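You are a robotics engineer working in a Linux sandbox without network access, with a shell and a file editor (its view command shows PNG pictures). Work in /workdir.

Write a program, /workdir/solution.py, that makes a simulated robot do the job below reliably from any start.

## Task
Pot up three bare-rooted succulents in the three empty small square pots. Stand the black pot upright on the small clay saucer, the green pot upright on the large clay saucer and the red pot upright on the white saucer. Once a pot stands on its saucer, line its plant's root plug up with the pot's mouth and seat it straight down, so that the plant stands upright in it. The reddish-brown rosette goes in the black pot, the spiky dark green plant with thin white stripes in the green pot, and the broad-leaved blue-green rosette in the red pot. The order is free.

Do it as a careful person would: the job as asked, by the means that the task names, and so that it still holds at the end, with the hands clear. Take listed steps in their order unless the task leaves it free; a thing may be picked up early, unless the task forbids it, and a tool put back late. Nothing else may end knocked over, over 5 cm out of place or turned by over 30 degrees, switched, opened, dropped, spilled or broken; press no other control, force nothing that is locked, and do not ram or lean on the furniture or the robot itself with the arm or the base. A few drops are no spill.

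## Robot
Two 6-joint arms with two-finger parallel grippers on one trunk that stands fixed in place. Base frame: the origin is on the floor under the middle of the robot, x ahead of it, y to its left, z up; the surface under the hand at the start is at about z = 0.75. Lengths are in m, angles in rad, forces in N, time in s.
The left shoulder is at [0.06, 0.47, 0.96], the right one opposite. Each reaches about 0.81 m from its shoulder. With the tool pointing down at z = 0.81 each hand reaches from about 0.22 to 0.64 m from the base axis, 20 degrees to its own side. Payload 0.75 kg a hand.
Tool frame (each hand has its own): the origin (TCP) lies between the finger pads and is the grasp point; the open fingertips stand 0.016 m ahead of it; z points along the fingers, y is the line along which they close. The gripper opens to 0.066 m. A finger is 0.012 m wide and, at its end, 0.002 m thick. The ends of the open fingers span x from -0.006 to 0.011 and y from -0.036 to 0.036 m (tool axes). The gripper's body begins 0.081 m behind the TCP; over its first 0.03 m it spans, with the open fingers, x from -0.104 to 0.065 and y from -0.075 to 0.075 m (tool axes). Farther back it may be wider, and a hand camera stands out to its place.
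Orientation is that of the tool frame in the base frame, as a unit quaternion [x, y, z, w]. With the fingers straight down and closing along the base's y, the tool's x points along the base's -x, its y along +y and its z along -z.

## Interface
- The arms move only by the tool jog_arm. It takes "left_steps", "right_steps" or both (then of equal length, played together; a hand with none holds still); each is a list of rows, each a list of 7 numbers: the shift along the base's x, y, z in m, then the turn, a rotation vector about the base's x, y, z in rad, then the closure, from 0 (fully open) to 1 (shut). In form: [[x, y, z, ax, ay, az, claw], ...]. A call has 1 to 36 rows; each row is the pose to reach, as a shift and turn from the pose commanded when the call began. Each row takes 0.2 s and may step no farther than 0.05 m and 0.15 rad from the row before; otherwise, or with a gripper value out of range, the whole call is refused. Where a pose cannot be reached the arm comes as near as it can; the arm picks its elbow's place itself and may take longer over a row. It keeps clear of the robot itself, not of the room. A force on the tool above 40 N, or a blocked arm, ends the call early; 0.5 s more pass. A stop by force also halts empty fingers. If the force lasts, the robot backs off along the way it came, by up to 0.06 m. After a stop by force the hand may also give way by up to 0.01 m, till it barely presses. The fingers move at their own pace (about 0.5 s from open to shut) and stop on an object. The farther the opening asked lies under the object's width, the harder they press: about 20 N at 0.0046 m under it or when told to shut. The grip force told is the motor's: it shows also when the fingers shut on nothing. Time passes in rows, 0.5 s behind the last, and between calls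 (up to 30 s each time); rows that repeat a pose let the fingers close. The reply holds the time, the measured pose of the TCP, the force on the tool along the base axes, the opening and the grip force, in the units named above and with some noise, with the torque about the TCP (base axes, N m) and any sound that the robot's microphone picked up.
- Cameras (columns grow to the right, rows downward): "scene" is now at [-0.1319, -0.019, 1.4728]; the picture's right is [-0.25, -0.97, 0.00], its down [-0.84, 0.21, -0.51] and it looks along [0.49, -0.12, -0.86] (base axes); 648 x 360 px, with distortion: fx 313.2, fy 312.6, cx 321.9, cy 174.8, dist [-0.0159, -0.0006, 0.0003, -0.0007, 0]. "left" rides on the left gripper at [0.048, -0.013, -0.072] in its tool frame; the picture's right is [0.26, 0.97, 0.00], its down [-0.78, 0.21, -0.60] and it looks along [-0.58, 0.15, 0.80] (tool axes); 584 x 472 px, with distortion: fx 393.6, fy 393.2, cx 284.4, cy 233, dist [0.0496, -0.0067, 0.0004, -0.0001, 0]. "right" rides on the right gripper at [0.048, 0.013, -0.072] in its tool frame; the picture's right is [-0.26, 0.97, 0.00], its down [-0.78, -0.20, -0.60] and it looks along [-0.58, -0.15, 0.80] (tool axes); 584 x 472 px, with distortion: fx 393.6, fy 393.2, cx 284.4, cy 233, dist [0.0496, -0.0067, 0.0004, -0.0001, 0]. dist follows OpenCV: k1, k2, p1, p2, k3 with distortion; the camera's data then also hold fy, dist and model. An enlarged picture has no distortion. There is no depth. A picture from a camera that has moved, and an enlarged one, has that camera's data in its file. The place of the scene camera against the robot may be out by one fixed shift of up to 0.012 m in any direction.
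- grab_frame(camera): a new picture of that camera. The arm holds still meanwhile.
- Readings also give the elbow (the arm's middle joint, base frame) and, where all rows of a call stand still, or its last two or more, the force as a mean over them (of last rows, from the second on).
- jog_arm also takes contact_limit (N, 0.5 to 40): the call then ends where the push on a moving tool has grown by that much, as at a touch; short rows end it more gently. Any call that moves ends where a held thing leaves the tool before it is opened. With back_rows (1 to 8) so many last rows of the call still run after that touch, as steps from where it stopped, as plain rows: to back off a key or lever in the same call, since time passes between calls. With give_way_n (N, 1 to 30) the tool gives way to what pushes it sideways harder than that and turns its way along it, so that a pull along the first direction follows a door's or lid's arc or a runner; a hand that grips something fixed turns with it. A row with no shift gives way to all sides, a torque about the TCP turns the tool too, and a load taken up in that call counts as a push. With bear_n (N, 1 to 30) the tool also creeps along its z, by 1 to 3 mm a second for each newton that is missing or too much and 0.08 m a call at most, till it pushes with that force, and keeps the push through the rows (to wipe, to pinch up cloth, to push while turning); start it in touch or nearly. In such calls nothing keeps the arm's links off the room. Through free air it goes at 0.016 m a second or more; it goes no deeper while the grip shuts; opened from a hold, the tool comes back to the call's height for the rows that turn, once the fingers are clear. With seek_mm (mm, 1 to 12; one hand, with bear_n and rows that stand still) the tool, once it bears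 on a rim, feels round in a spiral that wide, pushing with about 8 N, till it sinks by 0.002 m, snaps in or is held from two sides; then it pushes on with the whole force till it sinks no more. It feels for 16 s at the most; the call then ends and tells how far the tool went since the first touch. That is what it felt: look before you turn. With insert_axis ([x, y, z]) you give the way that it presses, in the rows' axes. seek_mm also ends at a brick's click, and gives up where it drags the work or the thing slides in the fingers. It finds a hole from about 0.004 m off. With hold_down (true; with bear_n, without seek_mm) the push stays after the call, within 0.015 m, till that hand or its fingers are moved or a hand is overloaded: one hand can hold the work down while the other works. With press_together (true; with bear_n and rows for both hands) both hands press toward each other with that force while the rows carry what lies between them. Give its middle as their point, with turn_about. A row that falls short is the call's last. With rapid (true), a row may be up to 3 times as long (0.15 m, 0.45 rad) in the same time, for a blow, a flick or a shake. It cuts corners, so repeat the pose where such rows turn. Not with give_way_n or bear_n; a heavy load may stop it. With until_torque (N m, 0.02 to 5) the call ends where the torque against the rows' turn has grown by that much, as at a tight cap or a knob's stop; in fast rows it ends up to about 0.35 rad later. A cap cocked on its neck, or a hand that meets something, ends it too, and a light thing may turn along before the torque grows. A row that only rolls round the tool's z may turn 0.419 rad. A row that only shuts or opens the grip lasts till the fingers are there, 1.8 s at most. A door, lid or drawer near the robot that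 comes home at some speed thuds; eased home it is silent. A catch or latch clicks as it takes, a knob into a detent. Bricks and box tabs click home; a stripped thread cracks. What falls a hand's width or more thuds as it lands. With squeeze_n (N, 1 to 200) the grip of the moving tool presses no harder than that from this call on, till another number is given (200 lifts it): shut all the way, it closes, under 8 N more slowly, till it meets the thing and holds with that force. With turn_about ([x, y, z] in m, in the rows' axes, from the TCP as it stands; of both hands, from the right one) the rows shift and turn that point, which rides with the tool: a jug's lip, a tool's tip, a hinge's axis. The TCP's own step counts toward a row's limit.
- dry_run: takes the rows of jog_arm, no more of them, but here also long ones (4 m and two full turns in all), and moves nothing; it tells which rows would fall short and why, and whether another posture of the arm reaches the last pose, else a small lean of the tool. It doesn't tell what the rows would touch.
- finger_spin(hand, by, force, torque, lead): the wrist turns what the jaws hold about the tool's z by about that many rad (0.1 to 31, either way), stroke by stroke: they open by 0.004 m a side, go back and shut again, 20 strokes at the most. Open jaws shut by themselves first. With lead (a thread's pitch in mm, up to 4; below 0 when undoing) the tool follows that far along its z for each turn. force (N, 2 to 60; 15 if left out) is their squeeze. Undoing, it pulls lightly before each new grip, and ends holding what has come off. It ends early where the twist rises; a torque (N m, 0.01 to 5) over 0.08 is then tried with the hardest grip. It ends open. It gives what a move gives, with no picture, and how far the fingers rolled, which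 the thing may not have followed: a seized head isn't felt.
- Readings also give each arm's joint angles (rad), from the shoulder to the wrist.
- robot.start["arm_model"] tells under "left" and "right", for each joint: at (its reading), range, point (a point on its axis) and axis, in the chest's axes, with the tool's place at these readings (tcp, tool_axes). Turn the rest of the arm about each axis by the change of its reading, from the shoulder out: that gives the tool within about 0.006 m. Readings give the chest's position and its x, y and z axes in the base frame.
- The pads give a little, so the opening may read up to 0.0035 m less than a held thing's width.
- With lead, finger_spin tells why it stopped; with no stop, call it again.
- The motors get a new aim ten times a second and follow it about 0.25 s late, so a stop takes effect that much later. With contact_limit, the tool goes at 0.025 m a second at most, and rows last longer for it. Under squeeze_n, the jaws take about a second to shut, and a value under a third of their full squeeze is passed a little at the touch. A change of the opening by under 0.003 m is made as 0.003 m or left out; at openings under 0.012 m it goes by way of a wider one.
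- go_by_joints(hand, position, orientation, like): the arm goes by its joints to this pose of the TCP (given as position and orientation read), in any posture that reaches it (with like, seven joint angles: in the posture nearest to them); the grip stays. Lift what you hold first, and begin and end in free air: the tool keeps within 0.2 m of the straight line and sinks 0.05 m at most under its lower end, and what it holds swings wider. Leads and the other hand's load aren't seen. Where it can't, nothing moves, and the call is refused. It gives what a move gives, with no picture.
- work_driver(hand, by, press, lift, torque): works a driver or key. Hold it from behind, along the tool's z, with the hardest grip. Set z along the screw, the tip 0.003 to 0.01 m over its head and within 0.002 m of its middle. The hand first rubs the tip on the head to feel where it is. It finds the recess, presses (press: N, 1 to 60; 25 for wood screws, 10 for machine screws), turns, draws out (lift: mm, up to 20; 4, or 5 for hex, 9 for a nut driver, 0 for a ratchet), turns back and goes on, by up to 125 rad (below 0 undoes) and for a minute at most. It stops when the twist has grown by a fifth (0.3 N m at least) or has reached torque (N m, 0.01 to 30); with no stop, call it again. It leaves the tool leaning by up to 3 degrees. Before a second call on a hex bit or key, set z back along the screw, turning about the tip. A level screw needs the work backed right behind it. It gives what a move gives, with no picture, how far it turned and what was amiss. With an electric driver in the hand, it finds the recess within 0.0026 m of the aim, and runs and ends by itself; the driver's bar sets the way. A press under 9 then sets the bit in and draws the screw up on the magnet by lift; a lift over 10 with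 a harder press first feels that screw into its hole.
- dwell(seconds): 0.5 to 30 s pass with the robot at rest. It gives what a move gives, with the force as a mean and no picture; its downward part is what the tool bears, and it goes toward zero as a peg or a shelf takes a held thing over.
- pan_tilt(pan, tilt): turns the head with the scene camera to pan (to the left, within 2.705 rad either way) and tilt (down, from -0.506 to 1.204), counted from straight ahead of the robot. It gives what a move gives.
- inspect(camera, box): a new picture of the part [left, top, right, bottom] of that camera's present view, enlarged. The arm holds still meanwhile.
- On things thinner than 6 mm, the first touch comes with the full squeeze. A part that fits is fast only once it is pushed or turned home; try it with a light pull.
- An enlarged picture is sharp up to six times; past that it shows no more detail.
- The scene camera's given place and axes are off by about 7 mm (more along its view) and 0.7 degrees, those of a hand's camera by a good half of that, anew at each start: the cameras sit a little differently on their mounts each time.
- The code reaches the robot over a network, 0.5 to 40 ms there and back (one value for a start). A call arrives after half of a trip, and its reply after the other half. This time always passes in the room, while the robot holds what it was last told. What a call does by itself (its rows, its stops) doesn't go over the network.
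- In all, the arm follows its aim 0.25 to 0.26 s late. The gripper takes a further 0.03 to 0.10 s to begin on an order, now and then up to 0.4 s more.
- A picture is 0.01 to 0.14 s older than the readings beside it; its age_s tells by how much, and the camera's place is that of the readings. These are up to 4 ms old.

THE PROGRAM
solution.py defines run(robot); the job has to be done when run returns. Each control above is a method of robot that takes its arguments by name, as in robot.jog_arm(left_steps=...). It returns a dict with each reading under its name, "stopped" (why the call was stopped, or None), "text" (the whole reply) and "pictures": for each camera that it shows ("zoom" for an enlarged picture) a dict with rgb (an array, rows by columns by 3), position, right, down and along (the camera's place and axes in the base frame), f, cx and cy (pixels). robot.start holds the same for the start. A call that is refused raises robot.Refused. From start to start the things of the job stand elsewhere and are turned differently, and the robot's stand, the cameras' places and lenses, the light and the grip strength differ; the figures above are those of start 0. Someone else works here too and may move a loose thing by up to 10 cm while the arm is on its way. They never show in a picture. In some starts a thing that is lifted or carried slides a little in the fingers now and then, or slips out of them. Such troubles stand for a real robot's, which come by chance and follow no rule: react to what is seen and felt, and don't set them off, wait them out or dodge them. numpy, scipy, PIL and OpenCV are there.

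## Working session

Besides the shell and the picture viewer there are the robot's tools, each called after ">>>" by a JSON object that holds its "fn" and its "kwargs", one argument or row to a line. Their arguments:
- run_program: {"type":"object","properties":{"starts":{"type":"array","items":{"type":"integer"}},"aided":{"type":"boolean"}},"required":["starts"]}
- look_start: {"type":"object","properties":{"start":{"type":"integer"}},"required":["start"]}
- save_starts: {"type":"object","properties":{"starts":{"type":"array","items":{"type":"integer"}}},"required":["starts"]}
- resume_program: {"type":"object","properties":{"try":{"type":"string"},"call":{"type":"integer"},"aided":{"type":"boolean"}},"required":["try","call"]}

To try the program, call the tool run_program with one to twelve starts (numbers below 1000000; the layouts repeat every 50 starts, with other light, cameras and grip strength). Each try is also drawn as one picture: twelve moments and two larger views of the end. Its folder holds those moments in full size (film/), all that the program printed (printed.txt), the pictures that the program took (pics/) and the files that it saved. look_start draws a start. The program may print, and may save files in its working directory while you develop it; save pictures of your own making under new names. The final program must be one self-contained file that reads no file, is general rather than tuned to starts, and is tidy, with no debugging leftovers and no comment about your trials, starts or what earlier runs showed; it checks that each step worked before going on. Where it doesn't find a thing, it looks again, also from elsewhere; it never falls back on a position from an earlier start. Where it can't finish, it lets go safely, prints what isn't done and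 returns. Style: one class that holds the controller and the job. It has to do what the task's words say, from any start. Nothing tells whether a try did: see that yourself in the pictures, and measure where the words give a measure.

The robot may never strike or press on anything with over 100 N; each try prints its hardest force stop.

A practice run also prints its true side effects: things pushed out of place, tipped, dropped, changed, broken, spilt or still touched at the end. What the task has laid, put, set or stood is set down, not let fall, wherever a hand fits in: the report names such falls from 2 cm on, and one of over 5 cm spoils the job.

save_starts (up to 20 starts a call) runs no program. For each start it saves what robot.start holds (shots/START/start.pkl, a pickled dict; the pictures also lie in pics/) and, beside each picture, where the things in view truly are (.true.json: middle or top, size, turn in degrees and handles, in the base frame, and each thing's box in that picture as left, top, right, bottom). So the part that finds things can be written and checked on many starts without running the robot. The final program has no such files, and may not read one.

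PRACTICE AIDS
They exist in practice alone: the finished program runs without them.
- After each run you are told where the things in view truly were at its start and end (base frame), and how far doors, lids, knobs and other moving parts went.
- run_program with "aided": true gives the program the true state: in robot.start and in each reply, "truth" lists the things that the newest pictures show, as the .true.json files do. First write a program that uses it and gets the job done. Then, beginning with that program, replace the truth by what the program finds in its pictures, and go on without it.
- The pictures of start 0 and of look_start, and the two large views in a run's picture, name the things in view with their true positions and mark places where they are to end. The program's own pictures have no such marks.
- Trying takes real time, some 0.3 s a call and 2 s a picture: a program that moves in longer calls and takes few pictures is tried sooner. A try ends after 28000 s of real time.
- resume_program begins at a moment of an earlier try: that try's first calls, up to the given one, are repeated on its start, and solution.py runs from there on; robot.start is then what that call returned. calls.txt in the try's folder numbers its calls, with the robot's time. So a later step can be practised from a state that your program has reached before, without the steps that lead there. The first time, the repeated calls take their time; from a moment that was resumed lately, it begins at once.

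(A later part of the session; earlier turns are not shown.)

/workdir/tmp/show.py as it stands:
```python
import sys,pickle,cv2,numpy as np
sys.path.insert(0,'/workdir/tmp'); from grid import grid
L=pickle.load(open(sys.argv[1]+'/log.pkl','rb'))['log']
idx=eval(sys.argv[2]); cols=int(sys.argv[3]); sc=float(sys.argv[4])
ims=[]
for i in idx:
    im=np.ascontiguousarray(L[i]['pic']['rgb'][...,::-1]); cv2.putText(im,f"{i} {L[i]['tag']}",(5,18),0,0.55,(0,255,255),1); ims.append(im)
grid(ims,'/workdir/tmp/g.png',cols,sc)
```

>>> {"fn": "run_program", "kwargs": {
  "starts": [0,1,2,3,4,5,6,7,8,9,10,11],
  "aided": true
}}

```text
start 0: the program ran to its end; ended at 35 s after 38 calls; force stops 0; side effects: none; picture: runs/006_start0/film.png
truly, at the start (base frame, m): red houseleek nursery pot middle [0.351, 0.126, 0.779], turned -12.0 degrees; pot saucer top [0.467, 0.118, 0.758], turned -85.0 degrees; zebra haworthia nursery pot middle [0.324, -0.072, 0.779], turned -172.0 degrees; clay saucer top [0.458, -0.107, 0.758], turned 88.0 degrees; blue echeveria nursery pot middle [0.322, -0.431, 0.779], turned -140.0 degrees; saucer top [0.482, -0.385, 0.754], turned 101.0 degrees; red houseleek middle [0.468, 0.272, 0.793], turned -145.0 degrees; pot spare top [0.351, 0.126, 0.753], turned -12.0 degrees; zebra haworthia middle [0.306, 0.045, 0.803], turned -12.0 degrees; pot spare top [0.324, -0.072, 0.753], turned -172.0 degrees; blue echeveria middle [0.309, -0.158, 0.797], turned -30.0 degrees; pot red top [0.322, -0.431, 0.753], turned -140.0 degrees; plant saucer middle [0.467, 0.118, 0.76], turned -85.0 degrees; white saucer middle [0.482, -0.385, 0.761], turned 101.0 degrees; clay saucer middle [0.458, -0.107, 0.764], turned 88.0 degrees;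 metal scoop middle [0.595, 0.25, 0.771], turned 82.0 degrees
truly, at the end (base frame, m): red houseleek nursery pot middle [0.351, 0.126, 0.779], turned -12.0 degrees; pot saucer top [0.467, 0.118, 0.758], turned -85.0 degrees; zebra haworthia nursery pot middle [0.324, -0.072, 0.779], turned -172.0 degrees; clay saucer top [0.458, -0.107, 0.758], turned 88.0 degrees; blue echeveria nursery pot middle [0.322, -0.431, 0.779], turned -140.0 degrees; saucer top [0.482, -0.385, 0.754], turned 101.0 degrees; red houseleek middle [0.468, 0.272, 0.793], turned -145.0 degrees; pot spare top [0.351, 0.126, 0.753], turned -12.0 degrees; zebra haworthia middle [0.306, 0.045, 0.803], turned -12.0 degrees; pot spare top [0.324, -0.072, 0.753], turned -172.0 degrees; blue echeveria middle [0.309, -0.158, 0.797], turned -30.0 degrees; pot red top [0.322, -0.431, 0.753], turned -140.0 degrees; white saucer middle [0.482, -0.385, 0.761], turned 101.0 degrees; watering jug middle [0.635, 0.535, 0.822], turned 110.0 degrees; metal scoop middle [0.595, 0.25, 0.771], turned 82.0 degrees; plant saucer middle [0.467, 0.118, 0.76], turned -85.0 degrees

start 1: the program ran to its end; ended at 35 s after 38 calls; force stops 0; side effects: none; picture: runs/006_start1/film.png
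truly, at the start (base frame, m): red houseleek nursery pot middle [0.435, 0.073, 0.779], turned 113.0 degrees; pot saucer top [0.491, 0.184, 0.758], turned -14.0 degrees; zebra haworthia nursery pot middle [0.347, -0.112, 0.779], turned -100.0 degrees; clay saucer top [0.51, -0.05, 0.758], turned -90.0 degrees; blue echeveria nursery pot middle [0.417, -0.448, 0.779], turned -150.0 degrees; saucer top [0.521, -0.243, 0.754], turned 94.0 degrees; red houseleek middle [0.5, 0.337, 0.793], turned 133.0 degrees; pot spare top [0.435, 0.073, 0.753], turned 113.0 degrees; zebra haworthia middle [0.352, 0.04, 0.803], turned -104.0 degrees; pot spare top [0.347, -0.112, 0.753], turned -100.0 degrees; blue echeveria middle [0.354, -0.256, 0.797], turned 18.0 degrees; pot red top [0.417, -0.448, 0.753], turned -150.0 degrees; plant saucer middle [0.491, 0.184, 0.76], turned -14.0 degrees; clay saucer middle [0.51, -0.05, 0.764], turned -90.0 degrees; white saucer middle [0.521, -0.243, 0.761], turned 94.0 degrees; metal scoop middle [0.645, 0.25, 0.771], turned 82.0 degrees
truly, at the end (base frame, m): red houseleek nursery pot middle [0.435, 0.073, 0.779], turned 113.0 degrees; pot saucer top [0.491, 0.184, 0.758], turned -14.0 degrees; zebra haworthia nursery pot middle [0.347, -0.112, 0.779], turned -100.0 degrees; clay saucer top [0.51, -0.05, 0.758], turned -90.0 degrees; blue echeveria nursery pot middle [0.417, -0.448, 0.779], turned -150.0 degrees; saucer top [0.521, -0.243, 0.754], turned 94.0 degrees; red houseleek middle [0.5, 0.337, 0.793], turned 133.0 degrees; pot spare top [0.435, 0.073, 0.753], turned 113.0 degrees; zebra haworthia middle [0.352, 0.04, 0.803], turned -104.0 degrees; pot spare top [0.347, -0.112, 0.753], turned -100.0 degrees; blue echeveria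 middle [0.354, -0.256, 0.797], turned 18.0 degrees; pot red top [0.417, -0.448, 0.753], turned -150.0 degrees; white saucer middle [0.521, -0.243, 0.761], turned 94.0 degrees; plant saucer middle [0.491, 0.184, 0.76], turned -14.0 degrees; watering jug middle [0.685, 0.535, 0.822], turned 110.0 degrees

start 2: the program ran to its end; ended at 36 s after 38 calls; force stops 0; side effects: none; picture: runs/006_start2/film.png
truly, at the start (base frame, m): red houseleek nursery pot middle [0.307, 0.126, 0.779], turned 152.0 degrees; pot saucer top [0.449, 0.098, 0.758], turned 60.0 degrees; zebra haworthia nursery pot middle [0.3, -0.112, 0.779], turned 56.0 degrees; clay saucer top [0.485, -0.087, 0.758], turned 29.0 degrees; blue echeveria nursery pot middle [0.333, -0.41, 0.779], turned 18.0 degrees; saucer top [0.519, -0.352, 0.754], turned -160.0 degrees; red houseleek middle [0.293, 0.235, 0.793], turned -174.0 degrees; pot spare top [0.307, 0.126, 0.753], turned 152.0 degrees; zebra haworthia middle [0.308, -0.011, 0.803], turned -70.0 degrees; pot spare top [0.3, -0.112, 0.753], turned 56.0 degrees; blue echeveria middle [0.305, -0.272, 0.797], turned -84.0 degrees; pot red top [0.333, -0.41, 0.753], turned 18.0 degrees; plant saucer middle [0.449, 0.098, 0.76], turned 60.0 degrees; white saucer middle [0.519, -0.352, 0.761], turned -160.0 degrees; clay saucer middle [0.485, -0.087, 0.764], turned 29.0 degrees
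truly, at the end (base frame, m): red houseleek nursery pot middle [0.307, 0.126, 0.779], turned 152.0 degrees; pot saucer top [0.449, 0.098, 0.758], turned 60.0 degrees; zebra haworthia nursery pot middle [0.3, -0.112, 0.779], turned 56.0 degrees; clay saucer top [0.485, -0.087, 0.758], turned 29.0 degrees; blue echeveria nursery pot middle [0.333, -0.41, 0.779], turned 18.0 degrees; saucer top [0.519, -0.352, 0.754], turned -160.0 degrees; red houseleek middle [0.293, 0.235, 0.793], turned -174.0 degrees; zebra haworthia middle [0.308, -0.011, 0.803], turned -70.0 degrees; pot spare top [0.3, -0.112, 0.753], turned 56.0 degrees; blue echeveria middle [0.305, -0.272, 0.797], turned -84.0 degrees; pot red top [0.333, -0.41, 0.753], turned 18.0 degrees; white saucer middle [0.519, -0.352, 0.761], turned -160.0 degrees; watering jug middle [0.635, 0.535, 0.822], turned 110.0 degrees; metal scoop middle [0.595, 0.25, 0.771], turned 82.0 degrees

start 3: the program ran to its end; ended at 33 s after 38 calls; force stops 0; side effects: none; picture: runs/006_start3/film.png
truly, at the start (base frame, m): red houseleek nursery pot middle [0.344, 0.185, 0.779], turned 22.0 degrees; pot saucer top [0.445, 0.278, 0.758], turned 5.0 degrees; zebra haworthia nursery pot middle [0.394, -0.206, 0.779], turned 105.0 degrees; clay saucer top [0.474, -0.06, 0.758], turned 175.0 degrees; blue echeveria nursery pot middle [0.322, -0.401, 0.779], turned -15.0 degrees; saucer top [0.481, -0.386, 0.754], turned 96.0 degrees; red houseleek middle [0.312, 0.316, 0.793], turned 85.0 degrees; pot spare top [0.344, 0.185, 0.753], turned 22.0 degrees; zebra haworthia middle [0.305, 0.013, 0.803], turned -176.0 degrees; pot spare top [0.394, -0.206, 0.753], turned 105.0 degrees; blue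 echeveria middle [0.304, -0.179, 0.797], turned -67.0 degrees; pot red top [0.322, -0.401, 0.753], turned -15.0 degrees; clay saucer middle [0.474, -0.06, 0.764], turned 175.0 degrees; white saucer middle [0.481, -0.386, 0.761], turned 96.0 degrees; plant saucer middle [0.445, 0.278, 0.76], turned 5.0 degrees; metal scoop middle [0.595, 0.25, 0.771], turned 82.0 degrees
truly, at the end (base frame, m): red houseleek nursery pot middle [0.344, 0.185, 0.779], turned 22.0 degrees; pot saucer top [0.445, 0.278, 0.758], turned 5.0 degrees; zebra haworthia nursery pot middle [0.394, -0.206, 0.779], turned 105.0 degrees; clay saucer top [0.474, -0.06, 0.758], turned 175.0 degrees; blue echeveria nursery pot middle [0.322, -0.401, 0.779], turned -15.0 degrees; saucer top [0.481, -0.386, 0.754], turned 96.0 degrees; red houseleek middle [0.312, 0.316, 0.793], turned 85.0 degrees; pot spare top [0.344, 0.185, 0.753], turned 22.0 degrees; zebra haworthia middle [0.305, 0.013, 0.803], turned -176.0 degrees; pot spare top [0.394, -0.206, 0.753], turned 105.0 degrees; blue echeveria middle [0.304, -0.179, 0.797], turned -67.0 degrees; pot red top [0.322, -0.401, 0.753], turned -15.0 degrees; white saucer middle [0.481, -0.386, 0.761], turned 96.0 degrees; plant saucer middle [0.445, 0.278, 0.76], turned 5.0 degrees; watering jug middle [0.635, 0.535, 0.822], turned 110.0 degrees; metal scoop middle [0.595, 0.25, 0.771], turned 82.0 degrees

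start 4: the program ran to its end; ended at 39 s after 38 calls; force stops 0; side effects: none; picture: runs/006_start4/film.png
truly, at the start (base frame, m): red houseleek nursery pot middle [0.283, 0.076, 0.779], turned 20.0 degrees; pot saucer top [0.412, 0.138, 0.758], turned -85.0 degrees; zebra haworthia nursery pot middle [0.272, -0.105, 0.779], turned -81.0 degrees; clay saucer top [0.433, -0.07, 0.758], turned 115.0 degrees; blue echeveria nursery pot middle [0.353, -0.452, 0.779], turned -70.0 degrees; saucer top [0.395, -0.288, 0.754], turned -91.0 degrees; red houseleek middle [0.288, 0.31, 0.793], turned 73.0 degrees; pot spare top [0.283, 0.076, 0.753], turned 20.0 degrees; zebra haworthia middle [0.268, -0.019, 0.803], turned -94.0 degrees; blue echeveria middle [0.251, -0.207, 0.797], turned 175.0 degrees; pot red top [0.353, -0.452, 0.753], turned -70.0 degrees; plant saucer middle [0.412, 0.138, 0.76], turned -85.0 degrees; clay saucer middle [0.433, -0.07, 0.764], turned 115.0 degrees; white saucer middle [0.395, -0.288, 0.761], turned -91.0 degrees; metal scoop middle [0.545, 0.2, 0.771], turned 82.0 degrees; green echeveria middle [0.655, -0.281, 0.801], turned -89.0 degrees
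truly, at the end (base frame, m): red houseleek nursery pot middle [0.283, 0.076, 0.779], turned 20.0 degrees; pot saucer top [0.412, 0.138, 0.758], turned -85.0 degrees; zebra haworthia nursery pot middle [0.272, -0.105, 0.779], turned -81.0 degrees; clay saucer top [0.433, -0.07, 0.758], turned 115.0 degrees; blue echeveria nursery pot middle [0.353, -0.452, 0.779], turned -70.0 degrees; saucer top [0.395, -0.288, 0.754], turned -91.0 degrees; red houseleek middle [0.288, 0.31, 0.793], turned 73.0 degrees; zebra haworthia middle [0.268, -0.019, 0.803], turned -94.0 degrees; blue echeveria middle [0.251, -0.207, 0.797], turned 175.0 degrees; pot red top [0.353, -0.452, 0.753], turned -70.0 degrees; white saucer middle [0.395, -0.288, 0.761], turned -91.0 degrees; watering jug middle [0.585, 0.485, 0.822], turned 110.0 degrees; plant saucer middle [0.412, 0.138, 0.76], turned -85.0 degrees; metal scoop middle [0.545, 0.2, 0.771], turned 82.0 degrees; green echeveria middle [0.655, -0.281, 0.801], turned -89.0 degrees; plant mister trigger middle [0.715, 0.261, 0.93], turned to -0.0 degrees (shut 0.0, open 20.0)
truly, parts that move: plant mister trigger turns from 0 (shut) to 20 (open) degrees: -0 at the start, -0 to -0 on the way, -0 at the end

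start 5: the program ran to its end; ended at 34 s after 38 calls; force stops 0; side effects: none; picture: runs/006_start5/film.png
truly, at the start (base frame, m): red houseleek nursery pot middle [0.248, 0.324, 0.779], turned 62.0 degrees; pot saucer top [0.401, 0.34, 0.758], turned 113.0 degrees; zebra haworthia nursery pot middle [0.273, -0.031, 0.779], turned 88.0 degrees; clay saucer top [0.45, 0.05, 0.758], turned -12.0 degrees; blue echeveria nursery pot middle [0.342, -0.373, 0.779], turned -7.0 degrees; saucer top [0.444, -0.19, 0.754], turned -14.0 degrees; red houseleek middle [0.265, 0.421, 0.793], turned 163.0 degrees; pot spare top [0.248, 0.324, 0.753], turned 62.0 degrees; zebra haworthia middle [0.294, 0.106, 0.803], turned -62.0 degrees; pot spare top [0.273, -0.031, 0.753], turned 88.0 degrees; blue echeveria middle [0.272, -0.14, 0.797], turned 6.0 degrees; pot red top [0.342, -0.373, 0.753], turned -7.0 degrees; clay saucer middle [0.45, 0.05, 0.764], turned -12.0 degrees; plant saucer middle [0.401, 0.34, 0.76], turned 113.0 degrees; metal scoop middle [0.545, 0.3, 0.771], turned 82.0 degrees; white saucer middle [0.444, -0.19, 0.761], turned -14.0 degrees
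truly, at the end (base frame, m): red houseleek nursery pot middle [0.248, 0.324, 0.779], turned 62.0 degrees; pot saucer top [0.401, 0.34, 0.758], turned 113.0 degrees; zebra haworthia nursery pot middle [0.273, -0.031, 0.779], turned 88.0 degrees; clay saucer top [0.45, 0.05, 0.758], turned -12.0 degrees; blue echeveria nursery pot middle [0.342, -0.373, 0.779], turned -7.0 degrees; saucer top [0.444, -0.19, 0.754], turned -14.0 degrees; red houseleek middle [0.265, 0.421, 0.793], turned 163.0 degrees; pot spare top [0.248, 0.324, 0.753], turned 62.0 degrees; zebra haworthia middle [0.294, 0.106, 0.803], turned -62.0 degrees; blue echeveria middle [0.272, -0.14, 0.797], turned 6.0 degrees; pot red top [0.342, -0.373, 0.753], turned -7.0 degrees; plant saucer middle [0.401, 0.34, 0.76], turned 113.0 degrees; watering jug middle [0.585, 0.585, 0.822], turned 110.0 degrees; metal scoop middle [0.545, 0.3, 0.771], turned 82.0 degrees; white saucer middle [0.444, -0.19, 0.761], turned -14.0 degrees; plant mister trigger middle [0.715, 0.361, 0.93], turned to -0.0 degrees (shut 0.0, open 20.0)
truly, parts that move: plant mister trigger turns from 0 (shut) to 20 (open) degrees: -0 at the start, -0 to -0 on the way, -0 at the end

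start 6: the program ran to its end; ended at 33 s after 38 calls; force stops 0; side effects: none; picture: runs/006_start6/film.png
truly, at the start (base frame, m): red houseleek nursery pot middle [0.322, 0.17, 0.779], turned -58.0 degrees; pot saucer top [0.457, 0.111, 0.758], turned 116.0 degrees; zebra haworthia nursery pot middle [0.308, -0.106, 0.779], turned 11.0 degrees; clay saucer top [0.46, -0.05, 0.758], turned -90.0 degrees; blue echeveria nursery pot middle [0.299, -0.283, 0.779], turned -171.0 degrees; saucer top [0.51, -0.255, 0.754], turned -112.0 degrees; red houseleek middle [0.418, 0.266, 0.793], turned -57.0 degrees; pot spare top [0.322, 0.17, 0.753], turned -58.0 degrees; zebra haworthia middle [0.317, -0.007, 0.803], turned -139.0 degrees; pot spare top [0.308, -0.106, 0.753], turned 11.0 degrees; blue echeveria middle [0.318, -0.195, 0.797], turned 120.0 degrees; plant saucer middle [0.457, 0.111, 0.76], turned 116.0 degrees; clay saucer middle [0.46, -0.05, 0.764], turned -90.0 degrees; white saucer middle [0.51, -0.255, 0.761], turned -112.0 degrees; metal scoop middle [0.595, 0.25, 0.771], turned 82.0 degrees; green echeveria middle [0.705, -0.231, 0.801], turned -89.0 degrees
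truly, at the end (base frame, m): red houseleek nursery pot middle [0.322, 0.17, 0.779], turned -58.0 degrees; pot saucer top [0.457, 0.111, 0.758], turned 116.0 degrees; zebra haworthia nursery pot middle [0.308, -0.106, 0.779], turned 11.0 degrees; clay saucer top [0.46, -0.05, 0.758], turned -90.0 degrees; blue echeveria nursery pot middle [0.299, -0.283, 0.779], turned -171.0 degrees; saucer top [0.51, -0.255, 0.754], turned -112.0 degrees; red houseleek middle [0.418, 0.266, 0.793], turned -57.0 degrees; pot spare top [0.322, 0.17, 0.753], turned -58.0 degrees; zebra haworthia middle [0.317, -0.007, 0.803], turned -139.0 degrees; blue echeveria middle [0.318, -0.195, 0.797], turned 120.0 degrees; white saucer middle [0.51, -0.255, 0.761], turned -112.0 degrees; watering jug middle [0.635, 0.535, 0.822], turned 110.0 degrees; metal scoop middle [0.595, 0.25, 0.771], turned 82.0 degrees; plant saucer middle [0.457, 0.111, 0.76], turned 116.0 degrees
truly, parts that move: plant mister trigger turns from 0 (shut) to 20 (open) degrees: -0 at the start, -0 to -0 on the way, -0 at the end

start 7: the program ran to its end; ended at 39 s after 38 calls; force stops 0; side effects: none; picture: runs/006_start7/film.png
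truly, at the start (base frame, m): red houseleek nursery pot middle [0.368, 0.178, 0.779], turned -170.0 degrees; pot saucer top [0.475, 0.14, 0.758], turned -93.0 degrees; zebra haworthia nursery pot middle [0.308, -0.111, 0.779], turned -80.0 degrees; clay saucer top [0.498, -0.029, 0.758], turned 3.0 degrees; blue echeveria nursery pot middle [0.319, -0.363, 0.779], turned 152.0 degrees; saucer top [0.493, -0.366, 0.754], turned -96.0 degrees; red houseleek middle [0.346, 0.41, 0.793], turned 169.0 degrees; pot spare top [0.368, 0.178, 0.753], turned -170.0 degrees; zebra haworthia middle [0.342, 0.002, 0.803], turned 179.0 degrees; pot spare top [0.308, -0.111, 0.753], turned -80.0 degrees; blue echeveria middle [0.299, -0.213, 0.797], turned -100.0 degrees; pot red top [0.319, -0.363, 0.753], turned 152.0 degrees; plant saucer middle [0.475, 0.14, 0.76], turned -93.0 degrees; clay saucer middle [0.498, -0.029, 0.764], turned 3.0 degrees; white saucer middle [0.493, -0.366, 0.761], turned -96.0 degrees; metal scoop middle [0.595, 0.25, 0.771], turned 82.0 degrees
truly, at the end (base frame, m): red houseleek nursery pot middle [0.368, 0.178, 0.779], turned -170.0 degrees; pot saucer top [0.475, 0.14, 0.758], turned -93.0 degrees; zebra haworthia nursery pot middle [0.308, -0.111, 0.779], turned -80.0 degrees; clay saucer top [0.498, -0.029, 0.758], turned 3.0 degrees; blue echeveria nursery pot middle [0.319, -0.363, 0.779], turned 152.0 degrees; saucer top [0.493, -0.366, 0.754], turned -96.0 degrees; red houseleek middle [0.346, 0.41, 0.793], turned 169.0 degrees; pot spare top [0.368, 0.178, 0.753], turned -170.0 degrees; zebra haworthia middle [0.342, 0.002, 0.803], turned 179.0 degrees; blue echeveria middle [0.299, -0.213, 0.797], turned -100.0 degrees; pot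 red top [0.319, -0.363, 0.753], turned 152.0 degrees; white saucer middle [0.493, -0.366, 0.761], turned -96.0 degrees; watering jug middle [0.635, 0.535, 0.822], turned 110.0 degrees; metal scoop middle [0.595, 0.25, 0.771], turned 82.0 degrees; plant saucer middle [0.475, 0.14, 0.76], turned -93.0 degrees

start 8: the program ran to its end; ended at 37 s after 38 calls; force stops 0; side effects: none; picture: runs/006_start8/film.png
truly, at the start (base frame, m): red houseleek nursery pot middle [0.353, 0.151, 0.779], turned -101.0 degrees; pot saucer top [0.49, 0.248, 0.758], turned -87.0 degrees; zebra haworthia nursery pot middle [0.375, -0.089, 0.779], turned 133.0 degrees; clay saucer top [0.538, -0.012, 0.758], turned -16.0 degrees; blue echeveria nursery pot middle [0.379, -0.39, 0.779], turned -82.0 degrees; saucer top [0.561, -0.305, 0.754], turned -118.0 degrees; red houseleek middle [0.354, 0.306, 0.793], turned -145.0 degrees; pot spare top [0.353, 0.151, 0.753], turned -101.0 degrees; zebra haworthia middle [0.375, 0.05, 0.803], turned 30.0 degrees; pot spare top [0.375, -0.089, 0.753], turned 133.0 degrees; blue echeveria middle [0.353, -0.211, 0.797], turned -43.0 degrees; pot red top [0.379, -0.39, 0.753], turned -82.0 degrees; plant saucer middle [0.49, 0.248, 0.76], turned -87.0 degrees; clay saucer middle [0.538, -0.012, 0.764], turned -16.0 degrees; white saucer middle [0.561, -0.305, 0.761], turned -118.0 degrees
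truly, at the end (base frame, m): red houseleek nursery pot middle [0.353, 0.151, 0.779], turned -101.0 degrees; pot saucer top [0.49, 0.248, 0.758], turned -87.0 degrees; zebra haworthia nursery pot middle [0.375, -0.089, 0.779], turned 133.0 degrees; clay saucer top [0.538, -0.012, 0.758], turned -16.0 degrees; blue echeveria nursery pot middle [0.379, -0.39, 0.779], turned -82.0 degrees; saucer top [0.561, -0.305, 0.754], turned -118.0 degrees; red houseleek middle [0.354, 0.306, 0.793], turned -145.0 degrees; zebra haworthia middle [0.375, 0.05, 0.803], turned 30.0 degrees; blue echeveria middle [0.353, -0.211, 0.797], turned -43.0 degrees; pot red top [0.379, -0.39, 0.753], turned -82.0 degrees; plant saucer middle [0.49, 0.248, 0.76], turned -87.0 degrees; white saucer middle [0.561, -0.305, 0.761], turned -118.0 degrees; watering jug middle [0.685, 0.535, 0.822], turned 110.0 degrees
truly, parts that move: plant mister trigger turns from 0 (shut) to 20 (open) degrees: -0 at the start, -0 to -0 on the way, -0 at the end

start 9: the program ran to its end; ended at 35 s after 38 calls; force stops 0; side effects: none; picture: runs/006_start9/film.png
truly, at the start (base frame, m): red houseleek nursery pot middle [0.342, 0.169, 0.779], turned -69.0 degrees; pot saucer top [0.451, 0.248, 0.758], turned 172.0 degrees; zebra haworthia nursery pot middle [0.323, -0.097, 0.779], turned 167.0 degrees; clay saucer top [0.486, -0.033, 0.758], turned -159.0 degrees; blue echeveria nursery pot middle [0.306, -0.37, 0.779], turned -58.0 degrees; saucer top [0.509, -0.337, 0.754], turned -150.0 degrees; red houseleek middle [0.313, 0.297, 0.793], turned -102.0 degrees; pot spare top [0.342, 0.169, 0.753], turned -69.0 degrees; zebra haworthia middle [0.31, -0.012,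 0.803], turned -104.0 degrees; pot spare top [0.323, -0.097, 0.753], turned 167.0 degrees; blue echeveria middle [0.311, -0.226, 0.797], turned 74.0 degrees; pot red top [0.306, -0.37, 0.753], turned -58.0 degrees; clay saucer middle [0.486, -0.033, 0.764], turned -159.0 degrees; plant saucer middle [0.451, 0.248, 0.76], turned 172.0 degrees; white saucer middle [0.509, -0.337, 0.761], turned -150.0 degrees
truly, at the end (base frame, m): red houseleek nursery pot middle [0.342, 0.169, 0.779], turned -69.0 degrees; pot saucer top [0.451, 0.248, 0.758], turned 172.0 degrees; zebra haworthia nursery pot middle [0.323, -0.097, 0.779], turned 167.0 degrees; clay saucer top [0.486, -0.033, 0.758], turned -159.0 degrees; blue echeveria nursery pot middle [0.306, -0.37, 0.779], turned -58.0 degrees; saucer top [0.509, -0.337, 0.754], turned -150.0 degrees; red houseleek middle [0.313, 0.297, 0.793], turned -102.0 degrees; pot spare top [0.342, 0.169, 0.753], turned -69.0 degrees; zebra haworthia middle [0.31, -0.012, 0.803], turned -104.0 degrees; pot spare top [0.323, -0.097, 0.753], turned 167.0 degrees; blue echeveria middle [0.311, -0.226, 0.797], turned 74.0 degrees; pot red top [0.306, -0.37, 0.753], turned -58.0 degrees; white saucer middle [0.509, -0.337, 0.761], turned -150.0 degrees; plant saucer middle [0.451, 0.248, 0.76], turned 172.0 degrees; watering jug middle [0.635, 0.535, 0.822], turned 110.0 degrees; metal scoop middle [0.595, 0.25, 0.771], turned 82.0 degrees
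truly, parts that move: plant mister trigger turns from 0 (shut) to 20 (open) degrees: -0 at the start, -0 to -0 on the way, -0 at the end

start 10: the program ran to its end; ended at 34 s after 38 calls; force stops 0; side effects: none; picture: runs/006_start10/film.png
truly, at the start (base frame, m): red houseleek nursery pot middle [0.245, 0.165, 0.779], turned 96.0 degrees; pot saucer top [0.412, 0.201, 0.758], turned 121.0 degrees; zebra haworthia nursery pot middle [0.269, -0.111, 0.779], turned -50.0 degrees; clay saucer top [0.439, -0.043, 0.758], turned -92.0 degrees; blue echeveria nursery pot middle [0.373, -0.397, 0.779], turned 12.0 degrees; saucer top [0.41, -0.25, 0.754], turned -90.0 degrees; red houseleek middle [0.261, 0.293, 0.793], turned 152.0 degrees; pot spare top [0.245, 0.165, 0.753], turned 96.0 degrees; zebra haworthia middle [0.25, 0.028, 0.803], turned -69.0 degrees; pot spare top [0.269, -0.111, 0.753], turned -50.0 degrees; blue echeveria middle [0.26, -0.275, 0.797], turned 163.0 degrees; pot red top [0.373, -0.397, 0.753], turned 12.0 degrees; white saucer middle [0.41, -0.25, 0.761], turned -90.0 degrees; plant saucer middle [0.412, 0.201, 0.76], turned 121.0 degrees; green echeveria middle [0.655, -0.231, 0.801], turned -89.0 degrees; clay saucer middle [0.439, -0.043, 0.764], turned -92.0 degrees
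truly, at the end (base frame, m): red houseleek nursery pot middle [0.245, 0.165, 0.779], turned 96.0 degrees; pot saucer top [0.412, 0.201, 0.758], turned 121.0 degrees; zebra haworthia nursery pot middle [0.269, -0.111, 0.779], turned -50.0 degrees; clay saucer top [0.439, -0.043, 0.758], turned -92.0 degrees; blue echeveria nursery pot middle [0.373, -0.397, 0.779], turned 12.0 degrees; saucer top [0.41, -0.25, 0.754], turned -90.0 degrees; red houseleek middle [0.261, 0.293, 0.793], turned 152.0 degrees; zebra haworthia middle [0.25, 0.028, 0.803], turned -69.0 degrees; pot spare top [0.269, -0.111, 0.753], turned -50.0 degrees; blue echeveria middle [0.26, -0.275, 0.797], turned 163.0 degrees; pot red top [0.373, -0.397, 0.753], turned 12.0 degrees; white saucer middle [0.41, -0.25, 0.761], turned -90.0 degrees; watering jug middle [0.585, 0.535, 0.822], turned 110.0 degrees; plant saucer middle [0.412, 0.201, 0.76], turned 121.0 degrees; metal scoop middle [0.545, 0.25, 0.771], turned 82.0 degrees; plant mister trigger middle [0.715, 0.311, 0.93], turned to -0.0 degrees (shut 0.0, open 20.0)
truly, parts that move: plant mister trigger turns from 0 (shut) to 20 (open) degrees: -0 at the start, -0 to -0 on the way, -0 at the end

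start 11: the program ran to its end; ended at 34 s after 38 calls; force stops 0; side effects: none; picture: runs/006_start11/film.png
truly, at the start (base frame, m): red houseleek nursery pot middle [0.296, 0.077, 0.779], turned 46.0 degrees; pot saucer top [0.435, 0.138, 0.758], turned -96.0 degrees; zebra haworthia nursery pot middle [0.296, -0.154, 0.779], turned -179.0 degrees; clay saucer top [0.473, -0.061, 0.758], turned 154.0 degrees; blue echeveria nursery pot middle [0.318, -0.464, 0.779], turned 16.0 degrees; saucer top [0.503, -0.314, 0.754], turned -34.0 degrees; red houseleek middle [0.361, 0.289, 0.793], turned -36.0 degrees; pot spare top [0.296, 0.077, 0.753], turned 46.0 degrees; zebra haworthia middle [0.309, -0.016, 0.803], turned 73.0 degrees; pot spare top [0.296, -0.154, 0.753], turned -179.0 degrees; blue echeveria middle [0.307, -0.247, 0.797], turned -10.0 degrees; pot red top [0.318, -0.464, 0.753], turned 16.0 degrees; plant saucer middle [0.435, 0.138, 0.76], turned -96.0 degrees; clay saucer middle [0.473, -0.061, 0.764], turned 154.0 degrees; white saucer middle [0.503, -0.314, 0.761], turned -34.0 degrees; metal scoop middle [0.595, 0.2, 0.771], turned 82.0 degrees
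truly, at the end (base frame, m): red houseleek nursery pot middle [0.296, 0.077, 0.779], turned 46.0 degrees; pot saucer top [0.435, 0.138, 0.758], turned -96.0 degrees; zebra haworthia nursery pot middle [0.296, -0.154, 0.779], turned -179.0 degrees; clay saucer top [0.473, -0.061, 0.758], turned 154.0 degrees; blue echeveria nursery pot middle [0.318, -0.464, 0.779], turned 16.0 degrees; saucer top [0.503, -0.314, 0.754], turned -34.0 degrees; red houseleek middle [0.361, 0.289, 0.793], turned -36.0 degrees; pot spare top [0.296, 0.077, 0.753], turned 46.0 degrees; zebra haworthia middle [0.309, -0.016, 0.803], turned 73.0 degrees; pot spare top [0.296, -0.154, 0.753], turned -179.0 degrees; blue echeveria middle [0.307, -0.247, 0.797], turned -10.0 degrees; pot red top [0.318, -0.464, 0.753], turned 16.0 degrees; white saucer middle [0.503, -0.314, 0.761], turned -34.0 degrees; watering jug middle [0.635, 0.485, 0.822], turned 110.0 degrees; plant saucer middle [0.435, 0.138, 0.76], turned -96.0 degrees; metal scoop middle [0.595, 0.2, 0.771], turned 82.0 degrees
```

```bash
ls /workdir/runs; df -h /workdir
```

```text
003_start0
004_start0
005_start0
006_start0
006_start1
006_start10
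006_start11
006_start2
006_start3
006_start4
006_start5
006_start6
006_start7
006_start8
006_start9
Filesystem      Size  Used Avail Use% Mounted on
/dev/vda        252G  1.9G   80G   3% /
```

```bash
cd /workdir; python3 tmp/show.py runs/006_start2 "[0,1,2,6,7,8]" 2 1.0; cp tmp/g.png tmp/g1.png; python3 tmp/show.py runs/006_start2 "[10,11,15,16,18,19]" 3 0.9
```

```text
(no output)
```

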